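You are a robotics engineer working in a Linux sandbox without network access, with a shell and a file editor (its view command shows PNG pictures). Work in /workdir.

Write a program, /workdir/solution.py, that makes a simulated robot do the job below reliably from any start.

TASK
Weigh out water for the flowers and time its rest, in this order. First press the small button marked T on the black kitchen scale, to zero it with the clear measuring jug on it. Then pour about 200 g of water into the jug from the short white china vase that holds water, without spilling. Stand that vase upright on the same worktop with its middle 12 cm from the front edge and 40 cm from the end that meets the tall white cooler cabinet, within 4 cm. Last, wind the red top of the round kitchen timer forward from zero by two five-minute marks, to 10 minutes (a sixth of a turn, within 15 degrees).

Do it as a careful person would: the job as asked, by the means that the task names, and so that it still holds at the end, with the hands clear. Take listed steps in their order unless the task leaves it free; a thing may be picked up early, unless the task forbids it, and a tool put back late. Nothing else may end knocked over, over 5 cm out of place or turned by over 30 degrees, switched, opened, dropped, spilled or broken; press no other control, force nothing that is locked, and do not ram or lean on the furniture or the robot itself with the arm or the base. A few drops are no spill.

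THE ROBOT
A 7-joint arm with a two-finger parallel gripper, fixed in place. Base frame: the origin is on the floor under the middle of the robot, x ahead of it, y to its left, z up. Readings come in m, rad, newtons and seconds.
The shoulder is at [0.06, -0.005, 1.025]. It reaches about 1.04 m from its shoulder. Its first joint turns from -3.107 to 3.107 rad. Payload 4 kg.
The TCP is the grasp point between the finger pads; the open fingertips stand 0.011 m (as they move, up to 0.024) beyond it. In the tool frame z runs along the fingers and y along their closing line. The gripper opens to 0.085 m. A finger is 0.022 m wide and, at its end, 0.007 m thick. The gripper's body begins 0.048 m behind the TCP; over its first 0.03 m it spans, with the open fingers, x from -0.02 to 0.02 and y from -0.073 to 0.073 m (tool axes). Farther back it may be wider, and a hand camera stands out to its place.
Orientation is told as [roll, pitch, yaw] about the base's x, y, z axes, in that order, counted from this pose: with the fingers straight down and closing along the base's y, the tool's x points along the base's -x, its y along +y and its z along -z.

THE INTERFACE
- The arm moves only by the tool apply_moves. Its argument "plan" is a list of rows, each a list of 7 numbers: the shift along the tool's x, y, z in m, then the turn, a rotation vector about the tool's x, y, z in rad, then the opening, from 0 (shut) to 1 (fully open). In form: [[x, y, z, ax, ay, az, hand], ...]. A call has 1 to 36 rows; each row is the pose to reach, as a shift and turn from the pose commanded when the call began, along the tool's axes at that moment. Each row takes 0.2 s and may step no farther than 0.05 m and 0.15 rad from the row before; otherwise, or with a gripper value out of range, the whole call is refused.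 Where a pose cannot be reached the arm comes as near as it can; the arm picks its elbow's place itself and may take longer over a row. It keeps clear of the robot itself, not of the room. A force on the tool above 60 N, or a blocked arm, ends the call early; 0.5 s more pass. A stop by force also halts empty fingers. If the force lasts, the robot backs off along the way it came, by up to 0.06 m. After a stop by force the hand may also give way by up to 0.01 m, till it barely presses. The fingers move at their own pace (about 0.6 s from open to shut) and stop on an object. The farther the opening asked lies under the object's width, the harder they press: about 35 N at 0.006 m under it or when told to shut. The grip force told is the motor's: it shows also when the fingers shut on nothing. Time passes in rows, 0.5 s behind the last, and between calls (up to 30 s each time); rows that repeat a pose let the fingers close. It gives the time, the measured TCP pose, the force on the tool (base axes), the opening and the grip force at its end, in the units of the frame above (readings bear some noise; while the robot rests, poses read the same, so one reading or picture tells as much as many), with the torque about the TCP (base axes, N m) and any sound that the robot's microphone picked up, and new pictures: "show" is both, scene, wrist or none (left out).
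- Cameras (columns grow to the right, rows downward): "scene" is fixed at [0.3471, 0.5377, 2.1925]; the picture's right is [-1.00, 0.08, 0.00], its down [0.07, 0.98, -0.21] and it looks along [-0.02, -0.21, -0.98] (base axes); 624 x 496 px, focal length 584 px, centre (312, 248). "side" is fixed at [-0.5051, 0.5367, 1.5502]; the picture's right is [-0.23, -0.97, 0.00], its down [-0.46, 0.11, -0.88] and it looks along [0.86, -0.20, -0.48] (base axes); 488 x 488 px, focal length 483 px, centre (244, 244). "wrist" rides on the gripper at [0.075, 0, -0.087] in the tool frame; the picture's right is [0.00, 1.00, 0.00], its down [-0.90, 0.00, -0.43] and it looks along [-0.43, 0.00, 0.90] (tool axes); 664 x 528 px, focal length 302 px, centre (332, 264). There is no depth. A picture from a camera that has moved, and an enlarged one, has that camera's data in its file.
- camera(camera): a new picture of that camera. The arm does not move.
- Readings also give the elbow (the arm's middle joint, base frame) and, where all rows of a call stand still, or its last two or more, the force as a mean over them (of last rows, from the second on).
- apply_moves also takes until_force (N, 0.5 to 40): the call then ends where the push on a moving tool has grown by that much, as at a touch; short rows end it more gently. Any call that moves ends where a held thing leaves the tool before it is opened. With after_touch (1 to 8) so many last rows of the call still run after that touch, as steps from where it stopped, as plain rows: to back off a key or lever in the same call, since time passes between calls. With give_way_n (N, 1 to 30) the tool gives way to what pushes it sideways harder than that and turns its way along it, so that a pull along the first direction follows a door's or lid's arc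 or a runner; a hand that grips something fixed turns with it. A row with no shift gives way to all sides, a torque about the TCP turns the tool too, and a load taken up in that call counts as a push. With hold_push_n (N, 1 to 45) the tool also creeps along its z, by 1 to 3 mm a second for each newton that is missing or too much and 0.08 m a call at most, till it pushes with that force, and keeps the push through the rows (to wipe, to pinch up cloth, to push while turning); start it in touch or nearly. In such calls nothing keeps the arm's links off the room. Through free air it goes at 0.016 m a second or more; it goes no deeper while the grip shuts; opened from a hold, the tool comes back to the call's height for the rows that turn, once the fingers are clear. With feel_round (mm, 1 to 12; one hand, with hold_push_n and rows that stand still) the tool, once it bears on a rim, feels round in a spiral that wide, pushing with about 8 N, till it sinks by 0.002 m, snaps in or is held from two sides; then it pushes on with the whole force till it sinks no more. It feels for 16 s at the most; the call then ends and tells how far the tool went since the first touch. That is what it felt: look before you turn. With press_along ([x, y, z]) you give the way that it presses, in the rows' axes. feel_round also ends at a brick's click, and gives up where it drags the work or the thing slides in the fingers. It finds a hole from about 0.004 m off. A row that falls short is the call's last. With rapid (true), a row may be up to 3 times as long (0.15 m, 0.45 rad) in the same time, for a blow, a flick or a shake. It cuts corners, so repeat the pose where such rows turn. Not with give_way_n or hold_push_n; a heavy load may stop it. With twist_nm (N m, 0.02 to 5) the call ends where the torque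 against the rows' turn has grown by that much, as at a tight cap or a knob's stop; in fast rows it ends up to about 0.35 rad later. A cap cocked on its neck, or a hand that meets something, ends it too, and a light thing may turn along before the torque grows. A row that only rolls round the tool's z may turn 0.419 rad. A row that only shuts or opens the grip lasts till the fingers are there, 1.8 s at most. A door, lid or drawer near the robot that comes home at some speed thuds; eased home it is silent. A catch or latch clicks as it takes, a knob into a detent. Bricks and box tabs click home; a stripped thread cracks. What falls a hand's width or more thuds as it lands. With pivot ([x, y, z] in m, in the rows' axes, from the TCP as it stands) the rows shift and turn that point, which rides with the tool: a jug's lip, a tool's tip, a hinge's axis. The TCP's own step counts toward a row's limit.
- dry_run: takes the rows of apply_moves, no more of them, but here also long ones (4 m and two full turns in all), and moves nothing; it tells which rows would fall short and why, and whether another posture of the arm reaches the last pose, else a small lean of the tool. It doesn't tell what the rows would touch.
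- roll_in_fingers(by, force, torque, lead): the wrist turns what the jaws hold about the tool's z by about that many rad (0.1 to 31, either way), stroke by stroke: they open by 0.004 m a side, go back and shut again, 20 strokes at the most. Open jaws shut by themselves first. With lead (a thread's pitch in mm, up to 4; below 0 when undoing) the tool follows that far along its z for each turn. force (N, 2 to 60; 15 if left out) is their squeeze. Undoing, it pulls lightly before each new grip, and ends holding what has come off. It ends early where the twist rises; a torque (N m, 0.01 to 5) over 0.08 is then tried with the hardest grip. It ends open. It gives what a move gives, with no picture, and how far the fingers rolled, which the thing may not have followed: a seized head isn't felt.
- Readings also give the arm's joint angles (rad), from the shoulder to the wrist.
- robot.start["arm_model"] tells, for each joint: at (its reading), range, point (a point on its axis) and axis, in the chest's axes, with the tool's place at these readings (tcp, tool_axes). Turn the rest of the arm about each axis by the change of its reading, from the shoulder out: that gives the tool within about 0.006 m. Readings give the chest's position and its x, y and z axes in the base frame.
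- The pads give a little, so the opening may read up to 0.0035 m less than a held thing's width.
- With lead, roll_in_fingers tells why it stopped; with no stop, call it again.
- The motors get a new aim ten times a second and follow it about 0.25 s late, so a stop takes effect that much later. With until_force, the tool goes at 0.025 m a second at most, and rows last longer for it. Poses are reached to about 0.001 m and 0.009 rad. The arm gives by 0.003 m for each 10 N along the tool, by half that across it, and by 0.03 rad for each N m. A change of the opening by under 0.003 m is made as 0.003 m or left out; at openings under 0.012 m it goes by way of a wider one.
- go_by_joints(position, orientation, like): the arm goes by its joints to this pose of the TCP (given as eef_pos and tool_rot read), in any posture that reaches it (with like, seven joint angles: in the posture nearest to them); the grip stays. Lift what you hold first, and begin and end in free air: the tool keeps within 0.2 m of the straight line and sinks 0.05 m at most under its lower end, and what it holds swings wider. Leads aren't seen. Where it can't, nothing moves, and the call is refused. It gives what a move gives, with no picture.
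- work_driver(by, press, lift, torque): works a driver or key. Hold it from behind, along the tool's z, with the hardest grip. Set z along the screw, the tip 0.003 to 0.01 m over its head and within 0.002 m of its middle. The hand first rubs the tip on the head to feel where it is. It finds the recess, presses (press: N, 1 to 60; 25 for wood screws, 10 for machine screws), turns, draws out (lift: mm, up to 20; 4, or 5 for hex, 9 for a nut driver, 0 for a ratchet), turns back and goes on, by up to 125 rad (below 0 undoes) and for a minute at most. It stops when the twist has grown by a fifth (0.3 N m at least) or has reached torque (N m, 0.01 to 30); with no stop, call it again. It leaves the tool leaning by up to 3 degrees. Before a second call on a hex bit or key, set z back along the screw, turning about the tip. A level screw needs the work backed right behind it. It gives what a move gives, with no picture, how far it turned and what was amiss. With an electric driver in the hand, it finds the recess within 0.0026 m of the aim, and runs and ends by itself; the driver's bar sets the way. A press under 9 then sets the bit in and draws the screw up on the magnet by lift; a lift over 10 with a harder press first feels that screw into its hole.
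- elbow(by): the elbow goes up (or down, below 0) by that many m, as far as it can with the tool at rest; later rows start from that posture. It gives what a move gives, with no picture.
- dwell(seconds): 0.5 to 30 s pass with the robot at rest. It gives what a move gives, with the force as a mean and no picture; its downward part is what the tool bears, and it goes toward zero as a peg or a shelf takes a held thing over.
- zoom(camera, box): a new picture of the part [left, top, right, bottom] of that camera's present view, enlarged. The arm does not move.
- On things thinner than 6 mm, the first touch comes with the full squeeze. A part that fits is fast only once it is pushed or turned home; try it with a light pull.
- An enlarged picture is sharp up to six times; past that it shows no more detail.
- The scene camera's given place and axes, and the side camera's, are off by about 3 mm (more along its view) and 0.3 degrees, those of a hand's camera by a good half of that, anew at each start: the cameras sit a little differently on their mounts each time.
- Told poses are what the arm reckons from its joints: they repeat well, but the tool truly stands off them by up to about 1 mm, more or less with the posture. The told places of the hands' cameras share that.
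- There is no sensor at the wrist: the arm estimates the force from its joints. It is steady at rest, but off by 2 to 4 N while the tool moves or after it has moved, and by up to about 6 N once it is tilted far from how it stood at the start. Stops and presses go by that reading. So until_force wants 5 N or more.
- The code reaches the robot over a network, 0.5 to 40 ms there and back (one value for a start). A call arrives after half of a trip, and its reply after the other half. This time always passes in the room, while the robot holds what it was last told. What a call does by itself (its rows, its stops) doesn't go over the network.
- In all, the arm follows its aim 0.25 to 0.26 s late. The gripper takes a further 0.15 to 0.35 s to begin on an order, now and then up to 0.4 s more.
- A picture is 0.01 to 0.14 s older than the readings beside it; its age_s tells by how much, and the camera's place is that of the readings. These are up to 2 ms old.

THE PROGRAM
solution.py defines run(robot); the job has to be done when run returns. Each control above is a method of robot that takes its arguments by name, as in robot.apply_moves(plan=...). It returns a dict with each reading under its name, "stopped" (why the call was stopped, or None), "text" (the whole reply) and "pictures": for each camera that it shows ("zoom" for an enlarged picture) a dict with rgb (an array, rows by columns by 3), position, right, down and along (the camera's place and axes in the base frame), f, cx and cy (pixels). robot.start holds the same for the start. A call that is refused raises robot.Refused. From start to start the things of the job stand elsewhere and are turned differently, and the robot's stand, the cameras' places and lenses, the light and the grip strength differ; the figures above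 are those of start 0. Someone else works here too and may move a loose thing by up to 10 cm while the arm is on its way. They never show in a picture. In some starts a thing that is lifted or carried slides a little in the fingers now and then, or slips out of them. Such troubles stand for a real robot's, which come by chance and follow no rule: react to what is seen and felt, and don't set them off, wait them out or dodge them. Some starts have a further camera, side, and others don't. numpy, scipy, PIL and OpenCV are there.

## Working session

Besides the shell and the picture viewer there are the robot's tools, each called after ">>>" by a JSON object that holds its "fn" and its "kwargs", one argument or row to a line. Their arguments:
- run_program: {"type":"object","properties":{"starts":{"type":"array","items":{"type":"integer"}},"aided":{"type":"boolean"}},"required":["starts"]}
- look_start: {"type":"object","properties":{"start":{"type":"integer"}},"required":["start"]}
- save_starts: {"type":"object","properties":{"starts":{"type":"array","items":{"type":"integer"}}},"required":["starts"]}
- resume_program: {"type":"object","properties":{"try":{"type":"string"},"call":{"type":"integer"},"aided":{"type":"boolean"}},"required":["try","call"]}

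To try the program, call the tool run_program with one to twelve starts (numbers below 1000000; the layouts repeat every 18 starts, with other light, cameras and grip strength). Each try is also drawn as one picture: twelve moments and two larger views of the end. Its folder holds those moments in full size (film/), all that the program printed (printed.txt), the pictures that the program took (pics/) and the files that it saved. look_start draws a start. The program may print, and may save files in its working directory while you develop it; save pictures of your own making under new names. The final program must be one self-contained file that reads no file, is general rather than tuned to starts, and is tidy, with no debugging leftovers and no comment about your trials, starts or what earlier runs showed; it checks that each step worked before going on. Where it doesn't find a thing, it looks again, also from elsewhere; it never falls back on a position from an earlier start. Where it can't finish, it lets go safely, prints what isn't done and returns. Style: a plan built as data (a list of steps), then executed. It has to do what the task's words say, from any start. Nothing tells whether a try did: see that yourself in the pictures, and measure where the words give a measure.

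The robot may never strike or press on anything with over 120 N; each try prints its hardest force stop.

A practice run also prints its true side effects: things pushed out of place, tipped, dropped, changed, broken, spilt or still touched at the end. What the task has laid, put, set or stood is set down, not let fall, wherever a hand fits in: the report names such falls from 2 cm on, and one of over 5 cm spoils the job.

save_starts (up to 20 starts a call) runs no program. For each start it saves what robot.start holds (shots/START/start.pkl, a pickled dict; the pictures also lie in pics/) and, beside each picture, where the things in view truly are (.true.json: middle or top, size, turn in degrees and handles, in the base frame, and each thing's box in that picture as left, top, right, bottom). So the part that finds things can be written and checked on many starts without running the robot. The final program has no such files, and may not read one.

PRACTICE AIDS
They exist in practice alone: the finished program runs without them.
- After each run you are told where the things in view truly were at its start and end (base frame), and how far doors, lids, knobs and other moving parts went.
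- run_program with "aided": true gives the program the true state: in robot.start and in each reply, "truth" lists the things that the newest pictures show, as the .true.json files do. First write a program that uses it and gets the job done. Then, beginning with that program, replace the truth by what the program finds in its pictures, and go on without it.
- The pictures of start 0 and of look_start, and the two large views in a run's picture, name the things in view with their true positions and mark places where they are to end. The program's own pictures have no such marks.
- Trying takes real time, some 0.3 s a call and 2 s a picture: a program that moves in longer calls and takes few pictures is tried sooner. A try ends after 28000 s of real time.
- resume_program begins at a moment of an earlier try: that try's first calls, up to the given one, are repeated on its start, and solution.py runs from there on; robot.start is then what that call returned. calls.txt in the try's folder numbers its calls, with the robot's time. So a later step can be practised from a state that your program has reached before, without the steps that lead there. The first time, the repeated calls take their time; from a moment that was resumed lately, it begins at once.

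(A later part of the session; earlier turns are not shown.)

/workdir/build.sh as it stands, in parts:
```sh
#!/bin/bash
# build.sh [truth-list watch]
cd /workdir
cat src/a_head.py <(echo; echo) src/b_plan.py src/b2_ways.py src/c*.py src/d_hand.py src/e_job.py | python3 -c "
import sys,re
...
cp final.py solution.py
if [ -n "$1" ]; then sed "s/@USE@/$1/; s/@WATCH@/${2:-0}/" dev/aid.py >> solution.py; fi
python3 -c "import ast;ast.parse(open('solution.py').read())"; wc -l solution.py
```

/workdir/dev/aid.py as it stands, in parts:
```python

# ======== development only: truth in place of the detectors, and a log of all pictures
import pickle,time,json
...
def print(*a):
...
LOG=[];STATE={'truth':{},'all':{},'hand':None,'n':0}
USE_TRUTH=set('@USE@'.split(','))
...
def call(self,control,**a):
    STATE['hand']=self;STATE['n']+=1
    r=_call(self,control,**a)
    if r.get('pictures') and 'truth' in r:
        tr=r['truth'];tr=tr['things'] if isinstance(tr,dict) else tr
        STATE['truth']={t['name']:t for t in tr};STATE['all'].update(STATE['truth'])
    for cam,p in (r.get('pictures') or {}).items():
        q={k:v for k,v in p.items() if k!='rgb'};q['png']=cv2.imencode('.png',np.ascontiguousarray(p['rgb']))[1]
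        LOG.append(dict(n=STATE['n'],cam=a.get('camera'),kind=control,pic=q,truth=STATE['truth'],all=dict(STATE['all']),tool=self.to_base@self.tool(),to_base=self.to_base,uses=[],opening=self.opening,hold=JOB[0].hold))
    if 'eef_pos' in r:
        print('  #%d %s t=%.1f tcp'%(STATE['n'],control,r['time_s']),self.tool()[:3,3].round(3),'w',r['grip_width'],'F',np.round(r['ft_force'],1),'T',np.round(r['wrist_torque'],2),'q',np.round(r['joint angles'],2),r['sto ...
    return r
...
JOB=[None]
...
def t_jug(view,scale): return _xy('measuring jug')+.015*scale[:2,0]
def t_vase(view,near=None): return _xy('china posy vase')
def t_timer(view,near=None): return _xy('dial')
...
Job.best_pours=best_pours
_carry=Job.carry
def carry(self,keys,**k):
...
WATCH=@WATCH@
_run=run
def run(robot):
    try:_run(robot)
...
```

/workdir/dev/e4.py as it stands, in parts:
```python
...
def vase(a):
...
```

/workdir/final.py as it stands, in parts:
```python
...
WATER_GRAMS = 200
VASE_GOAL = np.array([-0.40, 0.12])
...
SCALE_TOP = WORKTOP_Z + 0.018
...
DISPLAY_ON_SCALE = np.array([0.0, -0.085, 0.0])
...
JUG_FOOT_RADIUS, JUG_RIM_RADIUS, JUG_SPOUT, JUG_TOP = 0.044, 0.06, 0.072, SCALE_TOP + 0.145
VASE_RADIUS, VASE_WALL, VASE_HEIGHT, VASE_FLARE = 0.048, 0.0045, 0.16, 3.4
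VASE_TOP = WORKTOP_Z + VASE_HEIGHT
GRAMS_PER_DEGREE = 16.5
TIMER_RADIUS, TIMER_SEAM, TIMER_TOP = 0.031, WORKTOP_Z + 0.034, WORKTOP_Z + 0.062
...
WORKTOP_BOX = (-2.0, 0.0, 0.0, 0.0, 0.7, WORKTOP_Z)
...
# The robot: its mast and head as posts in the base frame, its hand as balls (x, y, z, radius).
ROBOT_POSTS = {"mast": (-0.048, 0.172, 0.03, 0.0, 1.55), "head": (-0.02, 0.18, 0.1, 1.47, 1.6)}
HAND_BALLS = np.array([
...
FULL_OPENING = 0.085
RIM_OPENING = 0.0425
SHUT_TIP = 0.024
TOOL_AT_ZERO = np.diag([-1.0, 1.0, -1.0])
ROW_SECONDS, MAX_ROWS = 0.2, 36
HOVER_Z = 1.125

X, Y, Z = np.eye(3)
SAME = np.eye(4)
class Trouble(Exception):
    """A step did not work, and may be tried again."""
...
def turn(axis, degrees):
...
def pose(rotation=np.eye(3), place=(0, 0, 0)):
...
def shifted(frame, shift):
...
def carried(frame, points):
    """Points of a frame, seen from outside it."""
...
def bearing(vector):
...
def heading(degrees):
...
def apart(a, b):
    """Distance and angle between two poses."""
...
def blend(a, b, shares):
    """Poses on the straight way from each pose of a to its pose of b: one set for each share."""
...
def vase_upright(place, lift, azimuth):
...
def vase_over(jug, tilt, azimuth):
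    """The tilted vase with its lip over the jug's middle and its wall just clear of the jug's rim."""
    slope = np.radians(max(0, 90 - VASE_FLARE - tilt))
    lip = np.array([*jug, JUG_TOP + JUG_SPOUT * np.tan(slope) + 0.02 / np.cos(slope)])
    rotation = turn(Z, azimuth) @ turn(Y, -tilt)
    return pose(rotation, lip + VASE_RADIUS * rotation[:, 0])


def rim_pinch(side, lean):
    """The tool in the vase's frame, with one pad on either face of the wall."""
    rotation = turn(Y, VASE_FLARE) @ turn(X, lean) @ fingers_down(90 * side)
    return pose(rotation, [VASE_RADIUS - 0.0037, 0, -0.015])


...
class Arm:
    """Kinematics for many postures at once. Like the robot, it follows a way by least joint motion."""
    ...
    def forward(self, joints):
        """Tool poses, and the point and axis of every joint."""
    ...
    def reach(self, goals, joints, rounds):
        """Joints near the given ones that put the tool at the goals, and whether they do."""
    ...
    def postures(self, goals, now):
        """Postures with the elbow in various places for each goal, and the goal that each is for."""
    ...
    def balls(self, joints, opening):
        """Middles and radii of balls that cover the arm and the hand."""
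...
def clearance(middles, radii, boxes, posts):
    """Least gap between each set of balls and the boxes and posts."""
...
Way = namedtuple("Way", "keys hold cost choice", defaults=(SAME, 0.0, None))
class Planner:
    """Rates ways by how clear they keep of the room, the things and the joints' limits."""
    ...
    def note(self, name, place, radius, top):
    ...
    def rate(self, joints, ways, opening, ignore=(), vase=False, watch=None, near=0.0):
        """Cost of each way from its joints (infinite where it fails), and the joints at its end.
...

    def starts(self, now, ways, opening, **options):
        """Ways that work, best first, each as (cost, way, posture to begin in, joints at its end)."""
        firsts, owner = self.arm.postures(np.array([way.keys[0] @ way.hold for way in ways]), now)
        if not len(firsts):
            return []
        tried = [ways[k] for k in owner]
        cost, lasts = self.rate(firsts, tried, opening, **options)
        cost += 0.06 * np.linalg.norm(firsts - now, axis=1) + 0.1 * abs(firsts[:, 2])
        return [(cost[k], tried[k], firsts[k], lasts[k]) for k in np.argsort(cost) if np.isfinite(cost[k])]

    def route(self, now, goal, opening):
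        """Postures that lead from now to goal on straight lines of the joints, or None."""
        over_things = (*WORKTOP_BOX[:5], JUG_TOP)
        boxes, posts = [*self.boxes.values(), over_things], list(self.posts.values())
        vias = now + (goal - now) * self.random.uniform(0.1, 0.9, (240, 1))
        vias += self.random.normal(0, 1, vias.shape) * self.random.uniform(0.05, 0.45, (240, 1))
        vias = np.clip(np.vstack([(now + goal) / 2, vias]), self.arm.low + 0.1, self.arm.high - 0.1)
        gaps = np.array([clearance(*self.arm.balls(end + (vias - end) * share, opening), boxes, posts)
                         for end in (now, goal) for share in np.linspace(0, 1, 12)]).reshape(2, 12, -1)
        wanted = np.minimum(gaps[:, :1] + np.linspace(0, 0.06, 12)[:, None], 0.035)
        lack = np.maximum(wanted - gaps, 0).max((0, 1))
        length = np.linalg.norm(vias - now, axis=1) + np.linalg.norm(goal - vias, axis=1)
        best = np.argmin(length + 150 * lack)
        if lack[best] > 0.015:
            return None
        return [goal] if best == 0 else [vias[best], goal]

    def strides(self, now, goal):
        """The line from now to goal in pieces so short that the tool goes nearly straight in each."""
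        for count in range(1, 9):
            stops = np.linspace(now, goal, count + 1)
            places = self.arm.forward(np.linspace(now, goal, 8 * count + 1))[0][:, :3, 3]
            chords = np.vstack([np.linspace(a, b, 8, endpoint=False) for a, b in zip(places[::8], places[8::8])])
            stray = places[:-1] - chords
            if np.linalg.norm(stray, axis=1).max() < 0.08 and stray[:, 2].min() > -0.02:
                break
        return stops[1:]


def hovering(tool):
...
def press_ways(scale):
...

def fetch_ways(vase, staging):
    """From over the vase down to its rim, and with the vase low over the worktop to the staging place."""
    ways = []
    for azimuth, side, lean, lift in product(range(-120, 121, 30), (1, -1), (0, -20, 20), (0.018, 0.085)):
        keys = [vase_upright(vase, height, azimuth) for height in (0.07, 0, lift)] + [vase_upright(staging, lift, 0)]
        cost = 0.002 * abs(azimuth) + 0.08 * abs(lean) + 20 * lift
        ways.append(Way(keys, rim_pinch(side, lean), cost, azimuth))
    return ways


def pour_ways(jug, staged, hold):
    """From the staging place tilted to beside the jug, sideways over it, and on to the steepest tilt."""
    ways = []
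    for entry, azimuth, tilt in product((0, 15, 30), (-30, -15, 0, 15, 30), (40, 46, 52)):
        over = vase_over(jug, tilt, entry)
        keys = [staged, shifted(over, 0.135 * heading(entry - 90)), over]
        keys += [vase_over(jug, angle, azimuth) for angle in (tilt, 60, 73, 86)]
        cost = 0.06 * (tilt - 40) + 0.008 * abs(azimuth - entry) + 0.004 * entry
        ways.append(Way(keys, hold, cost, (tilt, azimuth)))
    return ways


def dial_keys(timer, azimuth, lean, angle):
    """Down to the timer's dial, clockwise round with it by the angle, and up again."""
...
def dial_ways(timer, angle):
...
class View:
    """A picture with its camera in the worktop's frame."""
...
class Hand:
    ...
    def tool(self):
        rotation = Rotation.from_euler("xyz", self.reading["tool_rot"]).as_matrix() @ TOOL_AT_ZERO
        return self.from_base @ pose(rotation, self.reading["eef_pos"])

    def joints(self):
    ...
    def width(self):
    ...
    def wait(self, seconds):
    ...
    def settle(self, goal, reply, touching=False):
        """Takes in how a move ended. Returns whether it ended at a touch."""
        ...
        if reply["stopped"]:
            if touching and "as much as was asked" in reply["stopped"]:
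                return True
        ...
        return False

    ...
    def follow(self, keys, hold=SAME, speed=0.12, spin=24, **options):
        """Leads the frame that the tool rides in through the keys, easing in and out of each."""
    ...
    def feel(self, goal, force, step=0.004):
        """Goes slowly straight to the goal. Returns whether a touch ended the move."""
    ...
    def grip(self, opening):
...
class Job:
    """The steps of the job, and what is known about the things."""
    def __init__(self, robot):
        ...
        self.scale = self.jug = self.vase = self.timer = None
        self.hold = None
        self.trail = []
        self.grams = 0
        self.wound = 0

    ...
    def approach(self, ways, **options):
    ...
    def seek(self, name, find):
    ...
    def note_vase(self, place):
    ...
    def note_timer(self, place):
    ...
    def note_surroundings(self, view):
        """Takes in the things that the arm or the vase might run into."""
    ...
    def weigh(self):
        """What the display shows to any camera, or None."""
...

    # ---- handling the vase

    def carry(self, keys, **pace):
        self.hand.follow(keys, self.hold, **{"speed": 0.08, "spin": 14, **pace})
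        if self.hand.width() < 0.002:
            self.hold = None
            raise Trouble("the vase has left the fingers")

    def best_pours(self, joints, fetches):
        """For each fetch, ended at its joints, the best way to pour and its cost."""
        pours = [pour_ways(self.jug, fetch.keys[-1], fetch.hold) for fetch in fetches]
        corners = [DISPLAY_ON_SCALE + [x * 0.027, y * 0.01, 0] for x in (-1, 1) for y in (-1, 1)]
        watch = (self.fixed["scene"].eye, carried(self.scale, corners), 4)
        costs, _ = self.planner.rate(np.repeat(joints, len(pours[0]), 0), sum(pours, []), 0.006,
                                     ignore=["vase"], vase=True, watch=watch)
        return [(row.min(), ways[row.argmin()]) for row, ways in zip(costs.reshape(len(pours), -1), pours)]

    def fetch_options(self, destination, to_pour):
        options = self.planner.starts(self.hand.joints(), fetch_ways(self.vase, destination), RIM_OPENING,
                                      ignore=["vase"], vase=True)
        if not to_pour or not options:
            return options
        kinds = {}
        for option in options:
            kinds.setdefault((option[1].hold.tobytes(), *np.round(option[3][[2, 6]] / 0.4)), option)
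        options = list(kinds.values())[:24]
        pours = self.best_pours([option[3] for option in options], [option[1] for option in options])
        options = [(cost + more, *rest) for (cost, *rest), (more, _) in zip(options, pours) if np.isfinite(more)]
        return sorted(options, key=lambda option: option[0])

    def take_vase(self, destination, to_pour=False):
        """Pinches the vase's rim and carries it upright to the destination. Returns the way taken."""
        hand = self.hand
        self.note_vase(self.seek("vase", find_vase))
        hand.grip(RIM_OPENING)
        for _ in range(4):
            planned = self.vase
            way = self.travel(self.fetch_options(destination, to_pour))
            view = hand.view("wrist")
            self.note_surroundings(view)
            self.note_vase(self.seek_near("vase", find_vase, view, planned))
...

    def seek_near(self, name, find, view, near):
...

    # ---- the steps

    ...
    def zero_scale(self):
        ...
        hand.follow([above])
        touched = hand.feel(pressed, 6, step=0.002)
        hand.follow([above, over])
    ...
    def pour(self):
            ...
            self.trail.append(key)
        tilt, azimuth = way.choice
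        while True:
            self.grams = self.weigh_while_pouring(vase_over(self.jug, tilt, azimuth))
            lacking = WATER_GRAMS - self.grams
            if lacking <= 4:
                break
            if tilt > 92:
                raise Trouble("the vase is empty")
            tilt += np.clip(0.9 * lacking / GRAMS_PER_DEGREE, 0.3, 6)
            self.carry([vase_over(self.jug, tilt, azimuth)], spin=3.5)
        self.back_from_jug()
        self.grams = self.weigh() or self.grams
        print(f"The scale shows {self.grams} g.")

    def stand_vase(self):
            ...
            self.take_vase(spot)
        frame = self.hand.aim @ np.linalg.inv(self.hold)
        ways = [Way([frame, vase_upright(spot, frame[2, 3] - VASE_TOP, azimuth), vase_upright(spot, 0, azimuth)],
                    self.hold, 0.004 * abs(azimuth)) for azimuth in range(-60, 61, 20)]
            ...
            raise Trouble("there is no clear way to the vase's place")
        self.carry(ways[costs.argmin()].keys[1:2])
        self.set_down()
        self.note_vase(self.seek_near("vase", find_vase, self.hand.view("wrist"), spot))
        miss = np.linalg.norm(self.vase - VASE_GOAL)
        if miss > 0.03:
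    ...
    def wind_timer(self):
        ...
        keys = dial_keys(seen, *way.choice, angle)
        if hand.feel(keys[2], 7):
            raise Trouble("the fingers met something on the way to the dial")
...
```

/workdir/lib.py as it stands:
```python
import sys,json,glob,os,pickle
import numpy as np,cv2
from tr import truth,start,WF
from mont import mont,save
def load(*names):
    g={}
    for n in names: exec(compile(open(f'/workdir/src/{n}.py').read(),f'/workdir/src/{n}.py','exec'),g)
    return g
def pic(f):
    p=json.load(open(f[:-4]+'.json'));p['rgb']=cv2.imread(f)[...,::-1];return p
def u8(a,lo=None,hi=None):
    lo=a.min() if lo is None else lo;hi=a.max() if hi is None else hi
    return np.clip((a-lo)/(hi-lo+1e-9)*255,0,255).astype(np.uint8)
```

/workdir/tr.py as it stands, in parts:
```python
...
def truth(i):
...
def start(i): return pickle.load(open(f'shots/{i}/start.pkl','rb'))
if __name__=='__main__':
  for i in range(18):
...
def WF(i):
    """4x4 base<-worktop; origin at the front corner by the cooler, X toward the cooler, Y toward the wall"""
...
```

View /workdir/v/a.png

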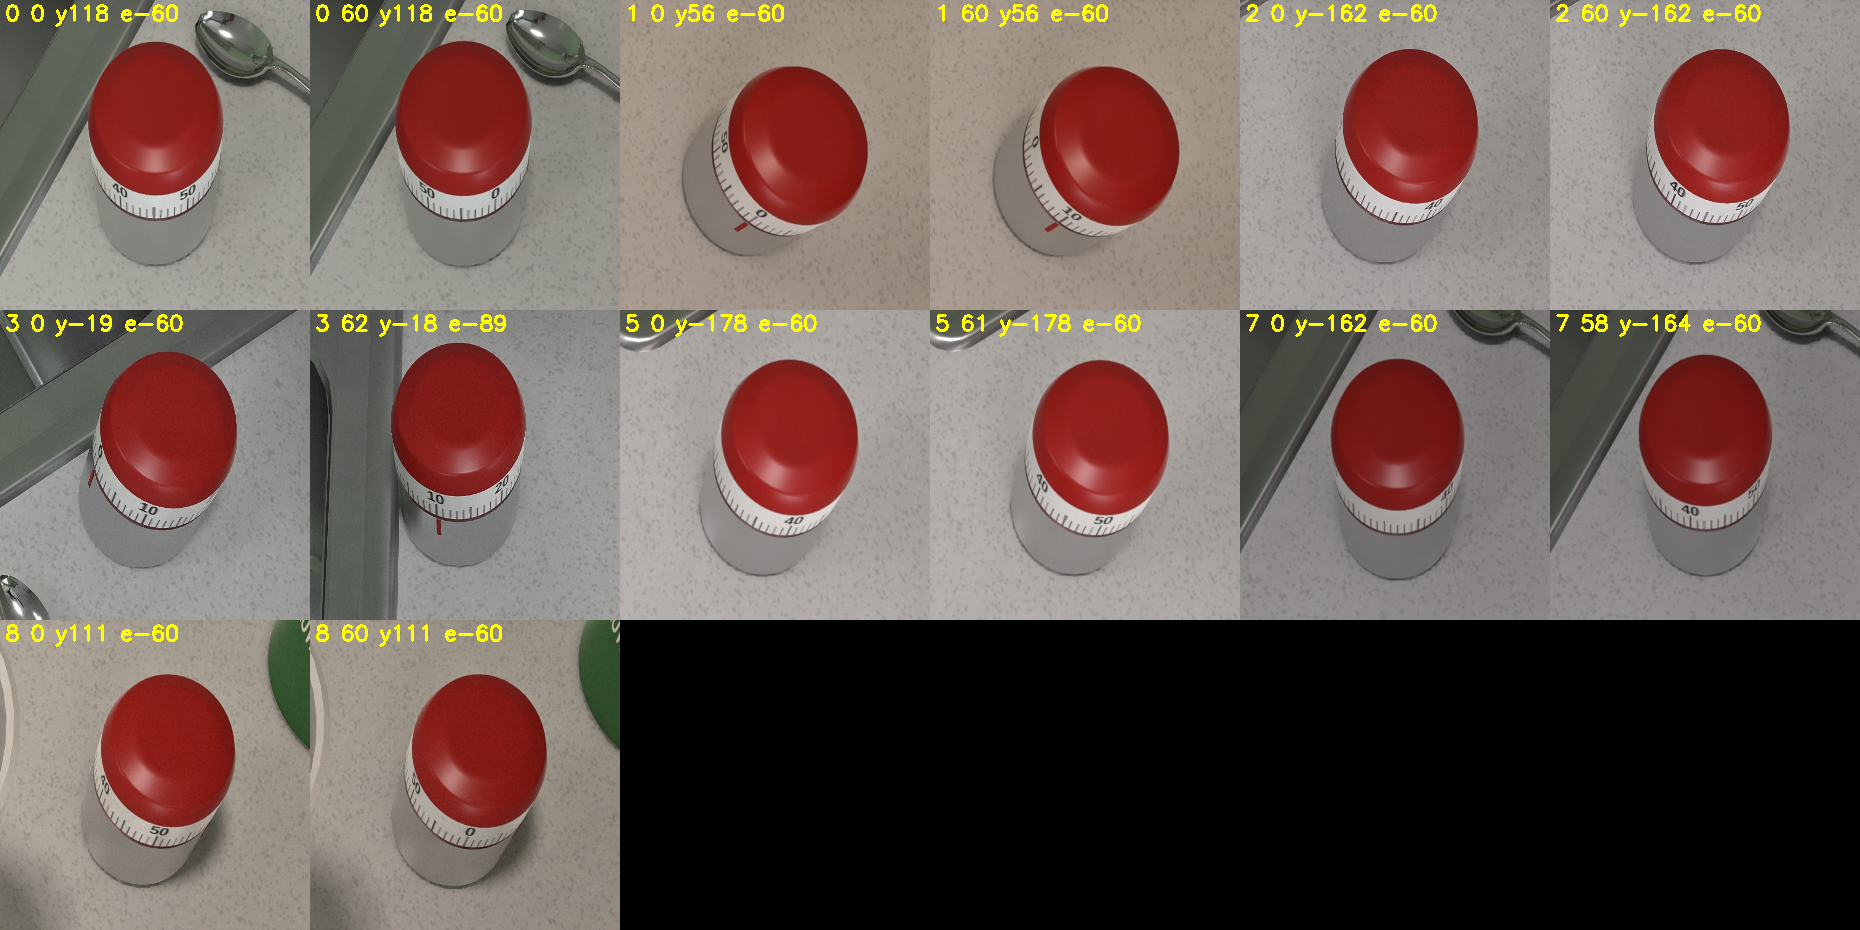

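View /workdir/v/b.png

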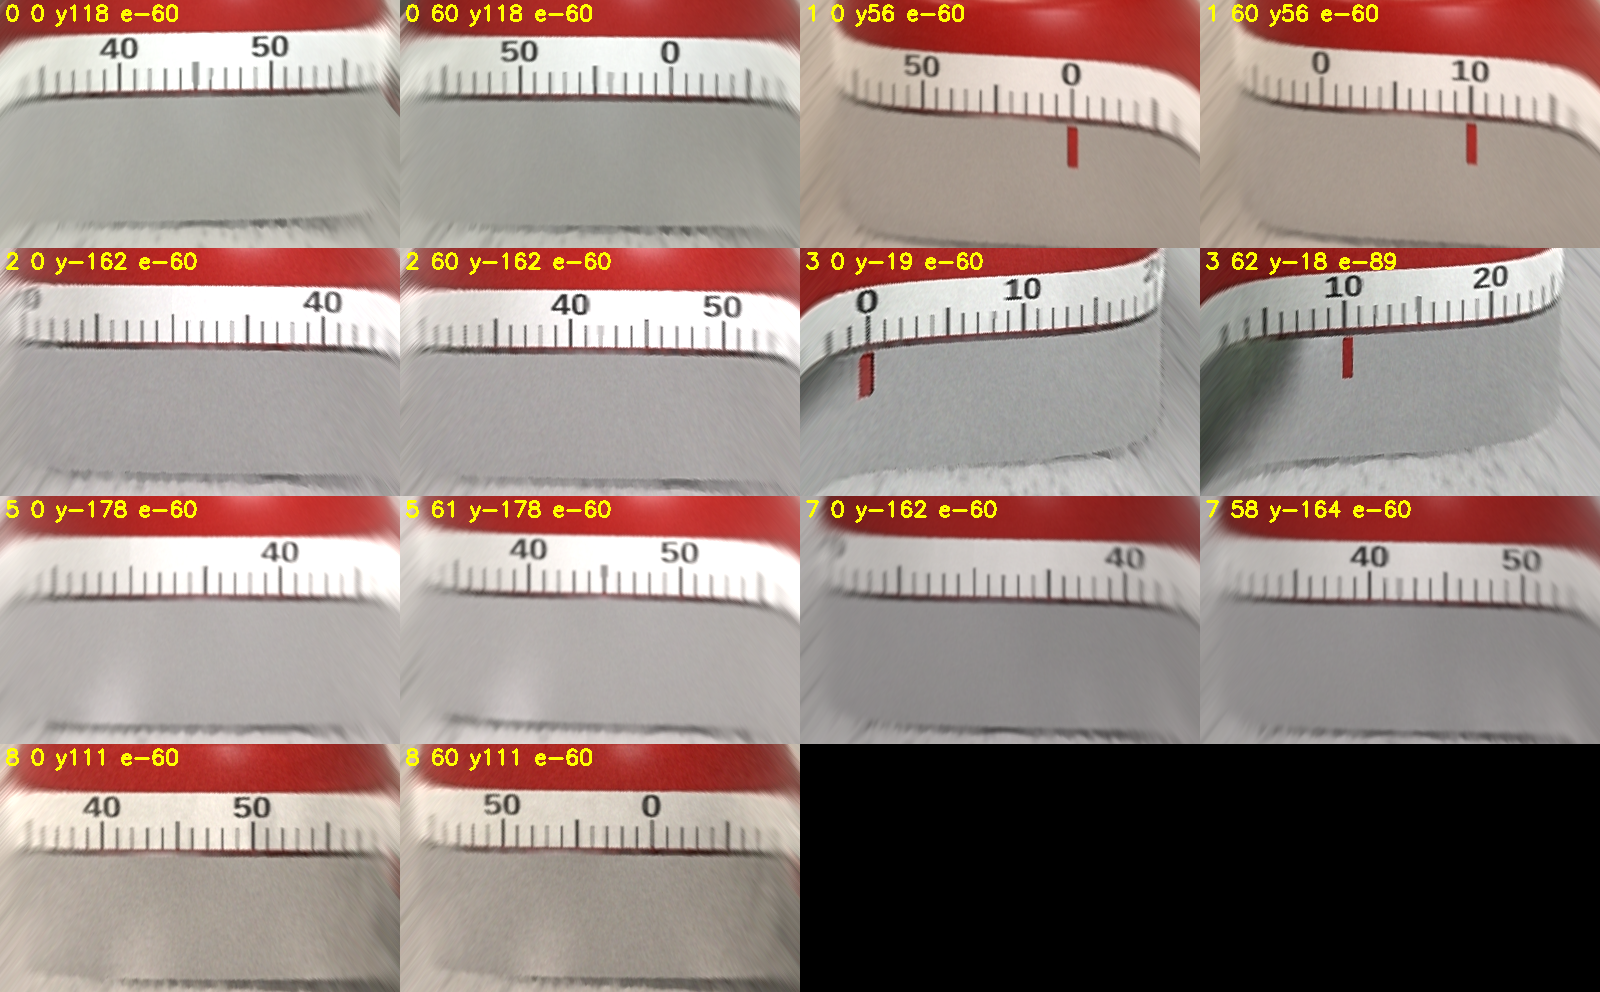

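```bash
cd /workdir; python3 - <<'E'
import re
s=open('src/b_plan.py').read()
a=s.index('    def starts(self');b=s.index('    def strides(self')
s=s[:a]+'''    def starts(self, now, ways, opening, **options):
        """Ways that work, best first, each as (cost, way, posture to begin in, joints at its end)."""
        firsts, owner = self.arm.postures(np.array([way.keys[0] @ way.hold for way in ways]), now)
        if not len(firsts):
            return []
        tried = [ways[k] for k in owner]
        cost, lasts = self.rate(firsts, tried, opening, **options)
        cost += 0.08 * np.linalg.norm(firsts - now, axis=1) + 0.1 * abs(firsts[:, 2])
        works = np.flatnonzero(np.isfinite(cost))
        if len(works):
            cost[works] += 8 * self.lack(np.tile(now, (len(works), 1)), firsts[works], opening, 16)
        return [(cost[k], tried[k], firsts[k], lasts[k]) for k in works[np.argsort(cost[works])]]

    def lack(self, ends, others, opening, count):
        """How much closer to things than is good the arm comes on straight lines of the joints from the ends."""
        over_things = (*WORKTOP_BOX[:5], JUG_TOP)
        boxes, posts = [*self.boxes.values(), over_things], list(self.posts.values())
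        shares = np.linspace(0, 1, count)
        gaps = np.array([clearance(*self.arm.balls(ends + (others - ends) * share, opening), boxes, posts)
                         for share in shares])
        return np.maximum(np.minimum(gaps[0] + 0.06 * shares[:, None], 0.03) - gaps, 0).max(0)

    def route(self, now, goal, opening):
        """Postures that lead from now to goal on straight lines of the joints, or None."""
        vias = now + (goal - now) * np.r_[0.5, self.random.uniform(0.1, 0.9, 199)][:, None]
        for spread in (0.6, 0.3, 0.15, 0.08):
            vias[1:] += self.random.normal(0, spread, (199, 7)) * self.random.uniform(0.1, 1, (199, 1))
            vias = np.clip(vias, self.arm.low + 0.1, self.arm.high - 0.1)
            lack = np.maximum(*(self.lack(np.tile(end, (200, 1)), vias, opening, 12) for end in (now, goal)))
            length = np.linalg.norm(vias - now, axis=1) + np.linalg.norm(goal - vias, axis=1)
            order = np.argsort(length + 150 * lack)
            via, vias = vias[order[0]], vias[np.tile(order[:10], 20)]
            if order[0] == 0 and lack[0] < 0.002:
                break
        if lack[order[0]] > 0.015:
            return None
        return [goal] if np.allclose(via, (now + goal) / 2) else [via, goal]

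'''+s[b:]
open('src/b_plan.py','w').write(s)
s=open('src/a_head.py').read()
s=s.replace('"head": (-0.02, 0.18, 0.1, 1.47, 1.6)','"head": (-0.02, 0.18, 0.09, 1.48, 1.6)')
s=s.replace("return pose(rotation, [VASE_RADIUS - 0.0037, 0, -0.015])","return pose(rotation, [VASE_RADIUS - 0.0028 - PINCH_DEPTH * np.tan(np.radians(VASE_FLARE)), 0, -PINCH_DEPTH])")
s=s.replace("RIM_OPENING = 0.0425\n","RIM_OPENING, PINCH_DEPTH, CARRY_LIFT = 0.036, 0.03, 0.035\n")
s=s.replace('''    slope = np.radians(max(0, 90 - VASE_FLARE - tilt))
    lip = np.array([*jug, JUG_TOP + JUG_SPOUT * np.tan(slope) + 0.02 / np.cos(slope)])
''','''    slope = np.radians(max(0, 90 - VASE_FLARE - tilt))
    lip = np.array([*jug, JUG_TOP + (JUG_SPOUT + LIP_PAST) * np.tan(slope) + 0.02 / np.cos(slope)])
    lip -= LIP_PAST * heading(azimuth)
''').replace("HOVER_Z = 1.125\n","HOVER_Z = 1.125\nLIP_PAST = 0.0\n")
open('src/a_head.py','w').write(s)

s=open('src/b2_ways.py').read()
a=s.index('def fetch_ways');b=s.index('def pour_ways')
s=s[:a]+'''def fetch_ways(vase, destination, leans):
    """From over the vase down to its rim, and with the vase low over the worktop to the destination."""
    ways = []
    hover = HOVER_Z - VASE_TOP + PINCH_DEPTH - 0.005
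    detours = ((vase + destination) / 2, [vase[0], destination[1]], [destination[0], vase[1]])
    for azimuth, side, lean, (via, lift) in product(range(-120, 121, 30), (1, -1), leans,
                                                    [(via, CARRY_LIFT) for via in detours] + [(detours[0], 0.09)]):
        keys = [vase_upright(vase, height, azimuth) for height in (hover, 0, lift)]
        keys += [vase_upright(via, lift, azimuth / 2), vase_upright(destination, lift, 0)]
        length = np.linalg.norm(np.subtract(via, vase)) + np.linalg.norm(np.subtract(via, destination))
        cost = 0.002 * abs(azimuth) + 0.03 * abs(lean) + 40 * (lift - CARRY_LIFT) + length
        ways.append(Way(keys, rim_pinch(side, lean), cost, azimuth))
    return ways


'''+s[b:]
open('src/b2_ways.py','w').write(s)

s=open('src/e_job.py').read()
a=s.index('    # ---- handling the vase');b=s.index('    # ---- the steps')
s=s[:a]+'''    # ---- handling the vase

    def vase_frame(self):
        return self.hand.aim @ np.linalg.inv(self.hold)

    def carry(self, keys, strict=True, **pace):
        """Leads the vase through the keys, and after each looks how it sits in the fingers."""
        hand = self.hand
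        for key in keys:
            if apart(self.vase_frame(), key)[0] < 0.0005 and apart(self.vase_frame(), key)[1] < 0.05:
                continue
            hand.follow([key], self.hold, **{"speed": 0.08, "spin": 14, **pace})
            if hand.width() < 0.002:
                self.hold = None
                raise Trouble("the vase has left the fingers")
            seen = find_held_vase(hand.view("wrist"), hand.tool(), self.hold)
            if seen is not None and np.greater(apart(seen, self.hold), (0.004, 2.5)).any():
                self.hold = seen
            if strict and (self.hold[2, 3] > -0.012 or apart(self.hold, self.pinch)[1] > 8):
                raise Trouble("the vase has slid in the fingers")

    def best_pours(self, joints, fetches):
        """For each fetch, ended at its joints, the best way to pour and its cost."""
        pours = [pour_ways(self.jug, fetch.keys[-1], fetch.hold) for fetch in fetches]
        corners = [DISPLAY_ON_SCALE + [x * 0.027, y * 0.01, 0] for x in (-1, 1) for y in (-1, 1)]
        watch = (self.fixed["scene"].eye, carried(self.scale, corners), 4)
        costs, _ = self.planner.rate(np.repeat(joints, len(pours[0]), 0), sum(pours, []), 0.006,
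                                     ignore=["vase"], vase=True, watch=watch)
        return [(row.min(), ways[row.argmin()]) for row, ways in zip(costs.reshape(len(pours), -1), pours)]

    def fetch_options(self, destination, leans, to_pour):
        options = self.planner.starts(self.hand.joints(), fetch_ways(self.vase, destination, leans), RIM_OPENING,
                                      ignore=["vase"], vase=True)
        if not to_pour or not options:
            return options
        kinds = {}
        for option in options:
            kinds.setdefault((option[1].hold.tobytes(), *np.round(option[3][[2, 6]] / 0.4)), option)
        options = list(kinds.values())[:16]
        pours = self.best_pours([option[3] for option in options], [option[1] for option in options])
        options = [(cost + more, *rest) for (cost, *rest), (more, _) in zip(options, pours) if np.isfinite(more)]
        return sorted(options, key=lambda option: option[0])

    def take_vase(self, destination, to_pour=False):
        """Brings the vase to the destination. One that is hard to get at is stood there and taken anew."""
        self.note_vase(self.seek("vase", find_vase))
        self.hand.grip(RIM_OPENING)
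        options = self.fetch_options(destination, [0], to_pour)
        if not options or options[0][0] > (10 if to_pour else 6):
            self.fetch(self.fetch_options(destination, [0, -15, 15, -30, 30], False))
            self.set_down()
            options = self.fetch_options(destination, [0], to_pour)
        return self.fetch(options)

    def fetch(self, options):
        """Pinches the vase's rim and carries it along the best of the options, which it returns."""
        hand = self.hand
        way = self.travel(options)
        view = hand.view("wrist")
        self.note_surroundings(view)
        self.note_vase(self.confirm("vase", find_vase(view, self.vase), self.vase, 0.02))
        hand.follow([vase_upright(self.vase, PINCH_DEPTH + 0.035, way.choice)], way.hold)
        self.note_vase(self.confirm("vase", find_vase(hand.view("wrist"), self.vase), self.vase, 0.006))
        standing = vase_upright(self.vase, 0, way.choice)
        if hand.feel(standing @ way.hold, 7):
            raise Trouble("the fingers met something on the way to the vase's rim")
        hand.grip(0.013)
        hand.grip(0)
        if not 0.002 < hand.width() < 0.014:
            raise Trouble("the fingers missed the vase's wall")
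        self.hold, self.pinch, self.trail = way.hold, way.hold, []
        self.carry([shifted(standing, (way.keys[2][2, 3] - VASE_TOP) * Z)], speed=0.03)
        self.carry(way.keys[3:])
        return way

    @staticmethod
    def confirm(name, seen, expected, tolerance):
        if seen is None or np.linalg.norm(seen - expected) > tolerance:
            raise Trouble(f"the {name} is not where it was")
        return seen

    def back_from_jug(self):
        while self.trail:
            self.carry(self.trail[-1:], strict=False)
            self.trail.pop()

    def set_down(self):
        """Lowers the vase until the worktop bears it, and lets go."""
        hand = self.hand
        place, azimuth = self.vase_frame()[:2, 3], bearing(self.vase_frame()[:, 0])
        self.carry([vase_upright(place, CARRY_LIFT, azimuth)], strict=False)
        if not hand.feel(vase_upright(place, -0.012, azimuth) @ self.hold, 5, step=0.002):
            raise Trouble("the vase did not touch down")
        hand.grip(0.013)
        hand.grip(RIM_OPENING)
        self.hold = None
        self.note_vase(place)
        hand.follow([hovering(shifted(hand.aim, 0.06 * Z))], speed=0.06)

    def free_spot(self):
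        """The goal, or a spot close to it if the timer stands in the way."""
        if self.timer is None:
            return VASE_GOAL
        away = VASE_GOAL - self.timer
        distance = np.linalg.norm(away) + 1e-6
        return VASE_GOAL + away / distance * np.clip(VASE_RADIUS + TIMER_RADIUS + 0.01 - distance, 0, 0.025)

    def peek(self):
        """Backs the vase off until a camera sees the display, reads it, and brings the vase back."""
        grams, passed = None, []
        while grams is None and self.trail:
            self.carry(self.trail[-1:])
            passed.append(self.trail.pop())
            grams = self.weigh()
        if grams is None:
            raise Trouble("the display can't be read")
        for key in reversed(passed):
            self.carry([key])
            self.trail.append(key)
        return grams

    def settled_weight(self):
        """The scale's reading once the stream has died down, or None if no camera sees it."""
        grams = self.grams
        for _ in range(4):
            self.hand.wait(2.0)
            before, grams = grams, self.weigh()
            if grams is None or grams - before <= 2 or not 0.75 * WATER_GRAMS < grams < WATER_GRAMS:
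                break
        return grams

'''+s[b:]
a=s.index('        tilt, azimuth = way.choice\n        while True');b=s.index('        self.back_from_jug()\n        self.grams')
s=s[:a]+'''        tilt, azimuth = way.choice
        self.weighed_tilt = max(self.weighed_tilt, tilt)
        while self.grams < WATER_GRAMS - 5:
            if tilt > 92:
                raise Trouble("the vase is empty")
            limit = self.weighed_tilt + max(0.3, 0.85 * (WATER_GRAMS - self.grams) / GRAMS_PER_DEGREE)
            tilt = min(limit, max(tilt, self.weighed_tilt) + 5.5)
            self.carry([vase_over(self.jug, tilt, azimuth)], spin=3.5)
            grams = self.settled_weight()
            if grams is None and tilt == limit:
                grams = self.peek()
            if grams is not None:
                self.grams, self.weighed_tilt = grams, tilt
'''+s[b:]
s=s.replace("        self.hold = None\n        self.trail = []\n        self.grams = 0\n","        self.hold = self.pinch = None\n        self.trail = []\n        self.grams = self.weighed_tilt = 0\n")
s=s.replace("touched = hand.feel(pressed, 6, step=0.002)","touched = hand.feel(pressed, 9, step=0.002)")
s=s.replace("""        frame = self.hand.aim @ np.linalg.inv(self.hold)
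        ways""","""        frame = self.vase_frame()
        ways""").replace("self.carry(ways[costs.argmin()].keys[1:2])","self.carry(ways[costs.argmin()].keys[1:2], strict=False)")
s=s.replace("""        self.note_vase(self.seek_near("vase", find_vase, self.hand.view("wrist"), spot))
""","""        seen = find_vase(self.hand.view("wrist"), spot)
        self.note_vase(self.seek("vase", find_vase) if seen is None else seen)
""")
a=s.index('        for _ in range(4):\n            planned = self.timer');b=s.index('        if hand.feel(keys[2], 7)')
s=s[:a]+'''        way = self.approach(dial_ways(self.timer, angle), ignore=["timer"])
        view = hand.view("wrist")
        self.note_timer(self.confirm("timer", find_timer(view, self.timer), self.timer, 0.02))
        hand.follow(dial_keys(self.timer, *way.choice, angle)[1:2])
        self.note_timer(self.confirm("timer", find_timer(hand.view("wrist"), self.timer), self.timer, 0.008))
        keys = dial_keys(self.timer, *way.choice, angle)
'''+s[b:]
open('src/e_job.py','w').write(s)

s=open('dev/aid.py').read()
a=s.index('_carry=Job.carry');b=s.index('WATCH=@')
s=s[:a]+'''def t_held_vase(view,tool,hold):
    t=STATE['truth'].get('china posy vase')
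    if not t: return None
    F=tool@np.linalg.inv(hold);c=carried(STATE['hand'].from_base,t['centre'])
    from scipy.optimize import least_squares
    def mv(p): return tool@pose(turn(Y,p[2])@turn(X,p[3]),[p[0],0,p[1]])@np.linalg.inv(hold)
    def res(p):
        G=mv(p);top=G[2,3]+.048*np.hypot(G[2,0],G[2,1]);foot=carried(G,[0,0,-.16])[2]-.04*np.hypot(G[2,0],G[2,1])
        return np.r_[carried(G,[0,0,-.08])-c,.002*(np.degrees(np.arccos(min(1,G[2,2])))-t['tilt']),.2*p[0],.0001*p[2],.0001*p[3]]
    p=least_squares(res,[0,0,0.1,0.1],x_scale=[.01,.01,5,5]).x
    N=tool@np.linalg.inv(JOB[0].pinch)
    print('     in hand',(carried(np.linalg.inv(N),c)-[0,0,-.08]).round(4),'tilt',t['tilt'],'cmd %.1f'%np.degrees(np.arccos(min(1,N[2,2]))),t['foot_top_z'])
    return np.linalg.inv(mv(p))@tool
_held=globals().get('find_held_vase')
def find_held_vase(view,tool,hold):
    t=t_held_vase(view,tool,hold) if STATE['all'] else None
    g=t if 'held' in USE_TRUTH else _held(view,tool,hold)
    LOG[-1]['uses'].append(('held',(tool,hold),t,g))
    if g is None: print('     held None')
    else: print('     held depth %.4f turned %.1f'%(-g[2,3],apart(g,JOB[0].pinch)[1]))
    return g
'''+s[b:]
s=s.replace("_run=run\n","exec('''@EXTRA@''')\n_run=run\n")
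open('dev/aid.py','w').write(s)
s=open('build.sh').read()
s=s.replace('s/@WATCH@/${2:-0}/"','s/@WATCH@/0/; s|@EXTRA@|$2|"')
open('build.sh','w').write(s)
E
cat > mock.py <<'E'
"""kinematic mock of the robot, with truth in place of pictures"""
from lib import *
import time,io,contextlib
np.set_printoptions(precision=3,suppress=True,linewidth=170)
def go(i,dv=(0,0),dt=(0,0),verbose=False):
    g={};exec(open('/workdir/final.py').read(),g);G=type('G',(),g);globals().update(g)
    st=start(i);W=WF(i);Wi=np.linalg.inv(W);T=truth(i);arm=Arm(st,SAME)
    S=dict(q=np.array(st['joint angles']),w=.085,vase=carried(Wi,T['china posy vase']['centre'])[:2]+dv,timer=carried(Wi,T['dial']['centre'])[:2]+dt,g=0,t=0,gap=1,log=[])
    S['aim']=arm.forward(S['q'][None])[0][0]
    def reply(stopped=None):
        Tl=arm.forward(S['q'][None])[0][0]
        return {'eef_pos':Tl[:3,3],'tool_rot':Rotation.from_matrix(Tl[:3,:3]@TOOL_AT_ZERO).as_euler('xyz'),'joint angles':S['q'],'grip_width':S['w'],'ft_force':[0,0,0],'stopped':stopped,'text':''}
    class R:
        start=st
        class Refused(Exception):pass
        def apply_moves(s,plan,until_force=None,**k):
            A=S['aim'];assert len(plan)<=36;prev=np.eye(4)
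            for r in plan:
                D=pose(Rotation.from_rotvec(r[3:6]).as_matrix(),r[:3]);d,a=apart(D,prev);prev=D;assert d<=.05 and a<=8.59,(d,a)
                S['aim']=A@D;S['q']=arm.reach(S['aim'][None],S['q'][None],4)[0][0];S['t']+=.2
                L=Wi@S['aim'];o=r[6]*.085
                if until_force and job.hold is not None and (L@np.linalg.inv(job.hold))[2,3]<VASE_TOP: return reply('as much as was asked')
                if until_force and o==0 and L[2,3]<.953: return reply('as much as was asked')
            S['w']=max(o,.062 if L[2,3]<.99 and o>.04 else .006 if job.hold is not None or 1.0<L[2,3]<1.06 else 0)
            if job.hold is not None:
                F=L@np.linalg.inv(job.hold);S['vase']=F[:2,3];S['g']=max(S['g'],int((np.degrees(np.arccos(min(1,F[2,2])))-64)*15.7))
            S['t']+=.5;return reply()
        def go_by_joints(s,position,orientation,like):
            S['aim']=pose(Rotation.from_euler('xyz',orientation).as_matrix()@TOOL_AT_ZERO,position);q=arm.reach(S['aim'][None],np.array([like]),6)[0][0];S['t']+=abs(q-S['q']).max()*3+.5;S['q']=q;return reply()
        def dwell(s,seconds):S['t']+=seconds;return reply()
        def camera(s,camera):return {'pictures':{camera:st['pictures'][camera]}}
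        def zoom(s,camera,box):return {'pictures':{'zoom':st['pictures'][camera]}}
    class V(View):
        def __init__(s,p,f): View.__init__(s,dict(p,rgb=p['rgb'][:8,:8]),f);s.size=np.array([600,500])
    g['View']=V
    fb=lambda:job.hand.from_base@W
    g.update(find_scale=lambda v,n=None:fb()@pose(place=[-.15,.16,SCALE_TOP]),find_corner=lambda v,s:fb(),find_jug=lambda v,s:np.array([-.15,.178]),
      find_vase=lambda v,n=None:S['vase'],find_timer=lambda v,n=None:S['timer'],find_clutter=lambda v:[('tin',[-.39,.42],.056,1.02)],find_tin=lambda v,n=None:np.array([-.39,.42]),find_held_vase=lambda v,t,h:h,read_display=lambda v,s:S['g'],
      read_dial=lambda v,t:(PT-job.turned if hasattr(job,'turned') else 0,None))
    _tr=Job.travel
    def travel(self,o):
        w=_tr(self,o);c=[x for x in o if x[1] is w][0];S['log'].append(f"{w.choice}:{c[0]:.1f}"+('L' if abs(w.hold[0,2])+abs(w.hold[1,2])>.1 else ''));return w
    Job.travel=travel
    _bp=Job.best_pours
    def bp(self,j,f):
        r=_bp(self,j,f)
        if len(r)==1:S['log'].append(f"pour{r[0][1].choice}e{bearing(r[0][1].keys[2][:,0]):.0f}:{r[0][0]:.1f}")
        return r
    Job.best_pours=bp
    job=Job(R());g['Job']=lambda r:job;t=time.time();out=io.StringIO()
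    with contextlib.redirect_stdout(out): g['run'](R())
    o=[l for l in out.getvalue().split('\n') if l and not l.startswith('The ')]
    print(i,np.round(dv,2),np.round(dt,2),'%.0fs cpu %.0f'%(S['t'],time.time()-t),' '.join(S['log']).replace('None:',''),o[:2],o[-1:] if len(o)>2 else '',flush=True)
PT=0
def one(a): go(*a)
if __name__=='__main__':
    from multiprocessing import Pool
    jobs=eval(sys.argv[1]) if len(sys.argv)>1 else [(i,) for i in range(18)]
    with Pool(2) as p: p.map(one,jobs,1)
E
./build.sh; OMP_NUM_THREADS=1 OPENBLAS_NUM_THREADS=1 python3 mock.py
```

```text
1039 solution.py
0 [0 0] [0 0] 144s cpu 9 1.1 (330, 25):1.6 0.8 0:3.6 pour(40, 0)e0:3.1 0.7 (105, 30):1.3 0.7 [] 
1 [0 0] [0 0] 161s cpu 10 0.7 (330, 25):1.7 0.8 -90:4.5 pour(40, 15)e0:3.5 1.3 (210, 0):0.5 1.3 [] 
2 [0 0] [0 0] 153s cpu 9 0.8 (330, 25):1.8 0.8 -90:6.6 pour(46, 0)e0:3.5 0.7 (105, 15):0.8 0.9 [] 
3 [0 0] [0 0] 145s cpu 9 0.8 (330, 25):1.8 0.8 -30:2.2 pour(40, 0)e0:1.5 0.6 (120, 45):3.1 0.6 [] 
4 [0 0] [0 0] 147s cpu 10 0.7 (330, 25):1.8 0.8 0:3.4 pour(40, 0)e0:2.9 0.6 (105, 15):0.9 0.8 [] 
5 [0 0] [0 0] 154s cpu 10 1.0 (330, 25):1.8 0.8 30:3.1 pour(40, 0)e0:2.3 0.7 (165, 0):0.6 0.8 [] 
6 [0 0] [0 0] 164s cpu 11 1.3 (330, 25):1.8 0.8 -60:2.6 pour(40, 0)e0:1.9 0.7 (105, 15):1.2 0.8 [] 
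7 [0 0] [0 0] 154s cpu 11 1.3 (330, 25):1.7 0.8 -30:4.0 pour(40, 0)e0:3.4 0.5 (120, 15):0.8 0.5 [] 
8 [0 0] [0 0] 156s cpu 9 0.8 (330, 25):1.8 0.8 -60:4.8 pour(40, 0)e0:4.1 0.6 (90, 15):6.5 0.6 [] 
9 [0 0] [0 0] 144s cpu 14 0.8 (330, 25):1.8 0.8 -120:6.1 pour(40, 15)e0:1.8 0.5 0.4 0.4 0.4 0.4 ['Could not wind the timer: there is no clear way for the arm.', 'Could not wind the timer: there is no clear way for the arm.'] ['Not done: wind the timer.']
10 [0 0] [0 0] 147s cpu 10 1.2 (330, 25):1.7 0.8 0:2.6 pour(40, 0)e0:2.2 0.6 (75, 30):3.4 0.6 [] 
11 [0 0] [0 0] 149s cpu 11 0.7 (330, 25):1.8 0.8 -30:4.1 pour(40, 0)e0:3.5 0.7 (180, 0):0.8 0.8 [] 
12 [0 0] [0 0] 160s cpu 9 0.8 (330, 25):1.8 0.8 -120:3.2 pour(40, 0)e0:1.7 0.6 (120, 15):0.6 0.5 [] 
14 [0 0] [0 0] 12s cpu 0 1.2 ['Could not zero the scale: there is no clear way for the arm.', 'Could not zero the scale: there is no clear way for the arm.'] ['Not done: zero the scale; pour the water; stand the vase in its place; wind the timer.']
13 [0 0] [0 0] 158s cpu 10 0.8 (330, 25):1.7 0.8 -30:4.2 pour(40, 0)e0:3.4 0.6 (120, 30):3.6 0.6 [] 
15 [0 0] [0 0] 144s cpu 9 1.0 (330, 25):1.7 0.8 -60:2.2 pour(40, 0)e0:1.5 0.6 (120, 45):7.7 0.6 [] 
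16 [0 0] [0 0] 139s cpu 11 0.8 (330, 25):1.7 0.8 0:3.9 pour(40, 0)e0:3.4 0.6 (90, 30):1.0 0.5 [] 
17 [0 0] [0 0] 142s cpu 10 1.1 (330, 25):1.6 0.8 -30:2.4 pour(40, 0)e0:1.8 0.6 (165, 0):0.7 0.9 [] 
```

```bash
cd /workdir; cat > why.py <<'E'
from lib import *
globals().update(load('a_head','b_plan','b2_ways'))
np.set_printoptions(precision=2,suppress=True,linewidth=170)
def setup(i,vase=VASE_GOAL):
    st=start(i);Wi=np.linalg.inv(WF(i));P=Planner(st,Wi);T=truth(i)
    P.note('jug',[-.15,.178],.06,JUG_TOP);P.note('spout',[-.09,.178],.012,JUG_TOP);P.note('handle',[-.235,.178],.018,JUG_TOP-.01);P.note('tin',[-.39,.42],.056,1.02)
    P.note('vase',carried(Wi,T['china posy vase']['centre']) if vase is None else vase,.048,1.07)
    return P,carried(Wi,T['dial']['centre'])[:2]
def why(P,ways,op,n=4,ignore=()):
    q0=np.array([0,.4,0,1.2,0,1.5,0]);o=P.starts(q0,ways,op,near=-.03,ignore=ignore)
    print(' ',len(o),'options')
    for c,w,f,l in o[:n]:
        q=f[None];R={};sl=(9,)
        for k in range(len(w.keys)-1):
            for t,F in enumerate(blend(w.keys[k],w.keys[k+1],np.linspace(0,1,6))):
                q=P.arm.reach((F@w.hold)[None],q,4)[0];m,r=P.arm.balls(q,op)
                room=np.minimum(q-P.arm.low,P.arm.high-q)[0];sl=min(sl,(round(float(room.min()),2),int(room.argmin())+1,k),(round(float(q[0,3]-.2)/2,2),4,k))
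                for nm,b in [*P.boxes.items(),('top',WORKTOP_BOX),*P.posts.items()]:
                    if nm in ignore: continue
                    gs=np.array([clearance(m[:,j:j+1],r[j:j+1],*(([b],[]) if len(b)==6 else ([],[b])))[0] for j in range(len(r))])
                    R[nm]=min(R.get(nm,(9,)),(round(float(gs.min()),3),int(gs.argmin()),k))
        print('  ',w.choice,'%.1f'%c,f,'slack',sl,sorted((v,k) for k,v in R.items())[:3])
if __name__=='__main__':
  for i in (8,9,13,10,15,14):
    P,t=setup(i);print(i,t);why(P,dial_ways(t,62),.085,2)
  P,t=setup(14,None);why(P,press_ways(pose(place=[-.15,.16,.928])),0)
E
OMP_NUM_THREADS=1 python3 why.py
```

```text
8 [-0.39  0.27]
  61 options
   (90, 15) 6.3 [ 0.79  0.71 -0.11  0.62 -0.04  1.59  0.45] slack (0.16, 4, 5) [((0.005, 9, 2), 'vase'), ((0.01, 26, 5), 'cupboard handles'), ((0.043, 8, 0), 'wall cupboard')]
   (90, 15) 6.4 [ 0.88  0.7   0.17  0.62 -0.25  1.6   0.53] slack (0.17, 4, 5) [((0.005, 9, 2), 'vase'), ((0.012, 26, 5), 'cupboard handles'), ((0.043, 8, 0), 'wall cupboard')]
9 [-0.37  0.24]
  66 options
   (135, 15) 18.4 [ 0.28  0.84 -1.09  0.6   0.52  1.84  1.19] slack (0.2, 4, 0) [((-0.01, 9, 4), 'vase'), ((-0.008, 27, 0), 'cupboard handles'), ((0.016, 26, 0), 'wall cupboard')]
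   (135, 15) 21.4 [ 0.35  0.76 -0.65  0.61  0.19  1.8   1.32] slack (0.21, 4, 0) [((-0.011, 27, 0), 'cupboard handles'), ((-0.01, 9, 4), 'vase'), ((0.019, 8, 0), 'wall cupboard')]
13 [-0.32  0.31]
  128 options
   (120, 30) 3.5 [ 0.47  0.7  -0.09  0.73 -0.45  1.57  1.29] slack (0.27, 4, 0) [((0.014, 9, 0), 'jug'), ((0.018, 27, 0), 'wall cupboard'), ((0.021, 9, 2), 'handle')]
   (120, 30) 3.5 [ 0.38  0.72 -0.35  0.73 -0.26  1.54  1.21] slack (0.26, 4, 0) [((0.014, 9, 0), 'jug'), ((0.02, 27, 0), 'wall cupboard'), ((0.021, 9, 2), 'handle')]
10 [-0.34  0.31]
  68 options
   (75, 30) 3.4 [ 0.67  0.52 -0.11  1.05 -0.12  1.08  0.34] slack (0.24, 4, 5) [((0.014, 1, 3), 'tin'), ((0.029, 6, 2), 'vase'), ((0.03, 9, 0), 'handle')]
   (75, 30) 3.4 [ 0.83  0.51  0.2   1.06 -0.32  1.1   0.46] slack (0.25, 4, 5) [((0.014, 1, 3), 'tin'), ((0.029, 6, 2), 'vase'), ((0.03, 9, 0), 'handle')]
15 [-0.73  0.43]
  6 options
   (120, 45) 7.9 [ 0.89  1.07 -0.94  0.26  0.34  1.31  0.71] slack (0.03, 4, 0) [((0.007, 27, 0), 'cupboard light'), ((0.013, 27, 0), 'wall cupboard'), ((0.039, 17, 4), 'mast')]
   (120, 45) 8.3 [ 0.92  1.03 -0.61  0.26  0.    1.31  0.76] slack (0.03, 4, 0) [((0.006, 27, 0), 'cupboard light'), ((0.013, 27, 0), 'wall cupboard'), ((0.016, 17, 4), 'mast')]
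14 [-0.49  0.5 ]
  12 options
   (75, 45) 51.6 [ 0.92  0.86 -0.31  0.59 -0.32  1.14  0.84] slack (0.2, 4, 0) [((-0.022, 13, 1), 'tin'), ((-0.015, 17, 4), 'mast'), ((0.003, 26, 5), 'cupboard light')]
   (75, 45) 51.6 [ 0.86  0.9  -0.58  0.58 -0.06  1.13  0.76] slack (0.19, 4, 0) [((-0.022, 13, 1), 'tin'), ((-0.002, 17, 4), 'mast'), ((0.0, 26, 5), 'cupboard light')]
  0 options
```

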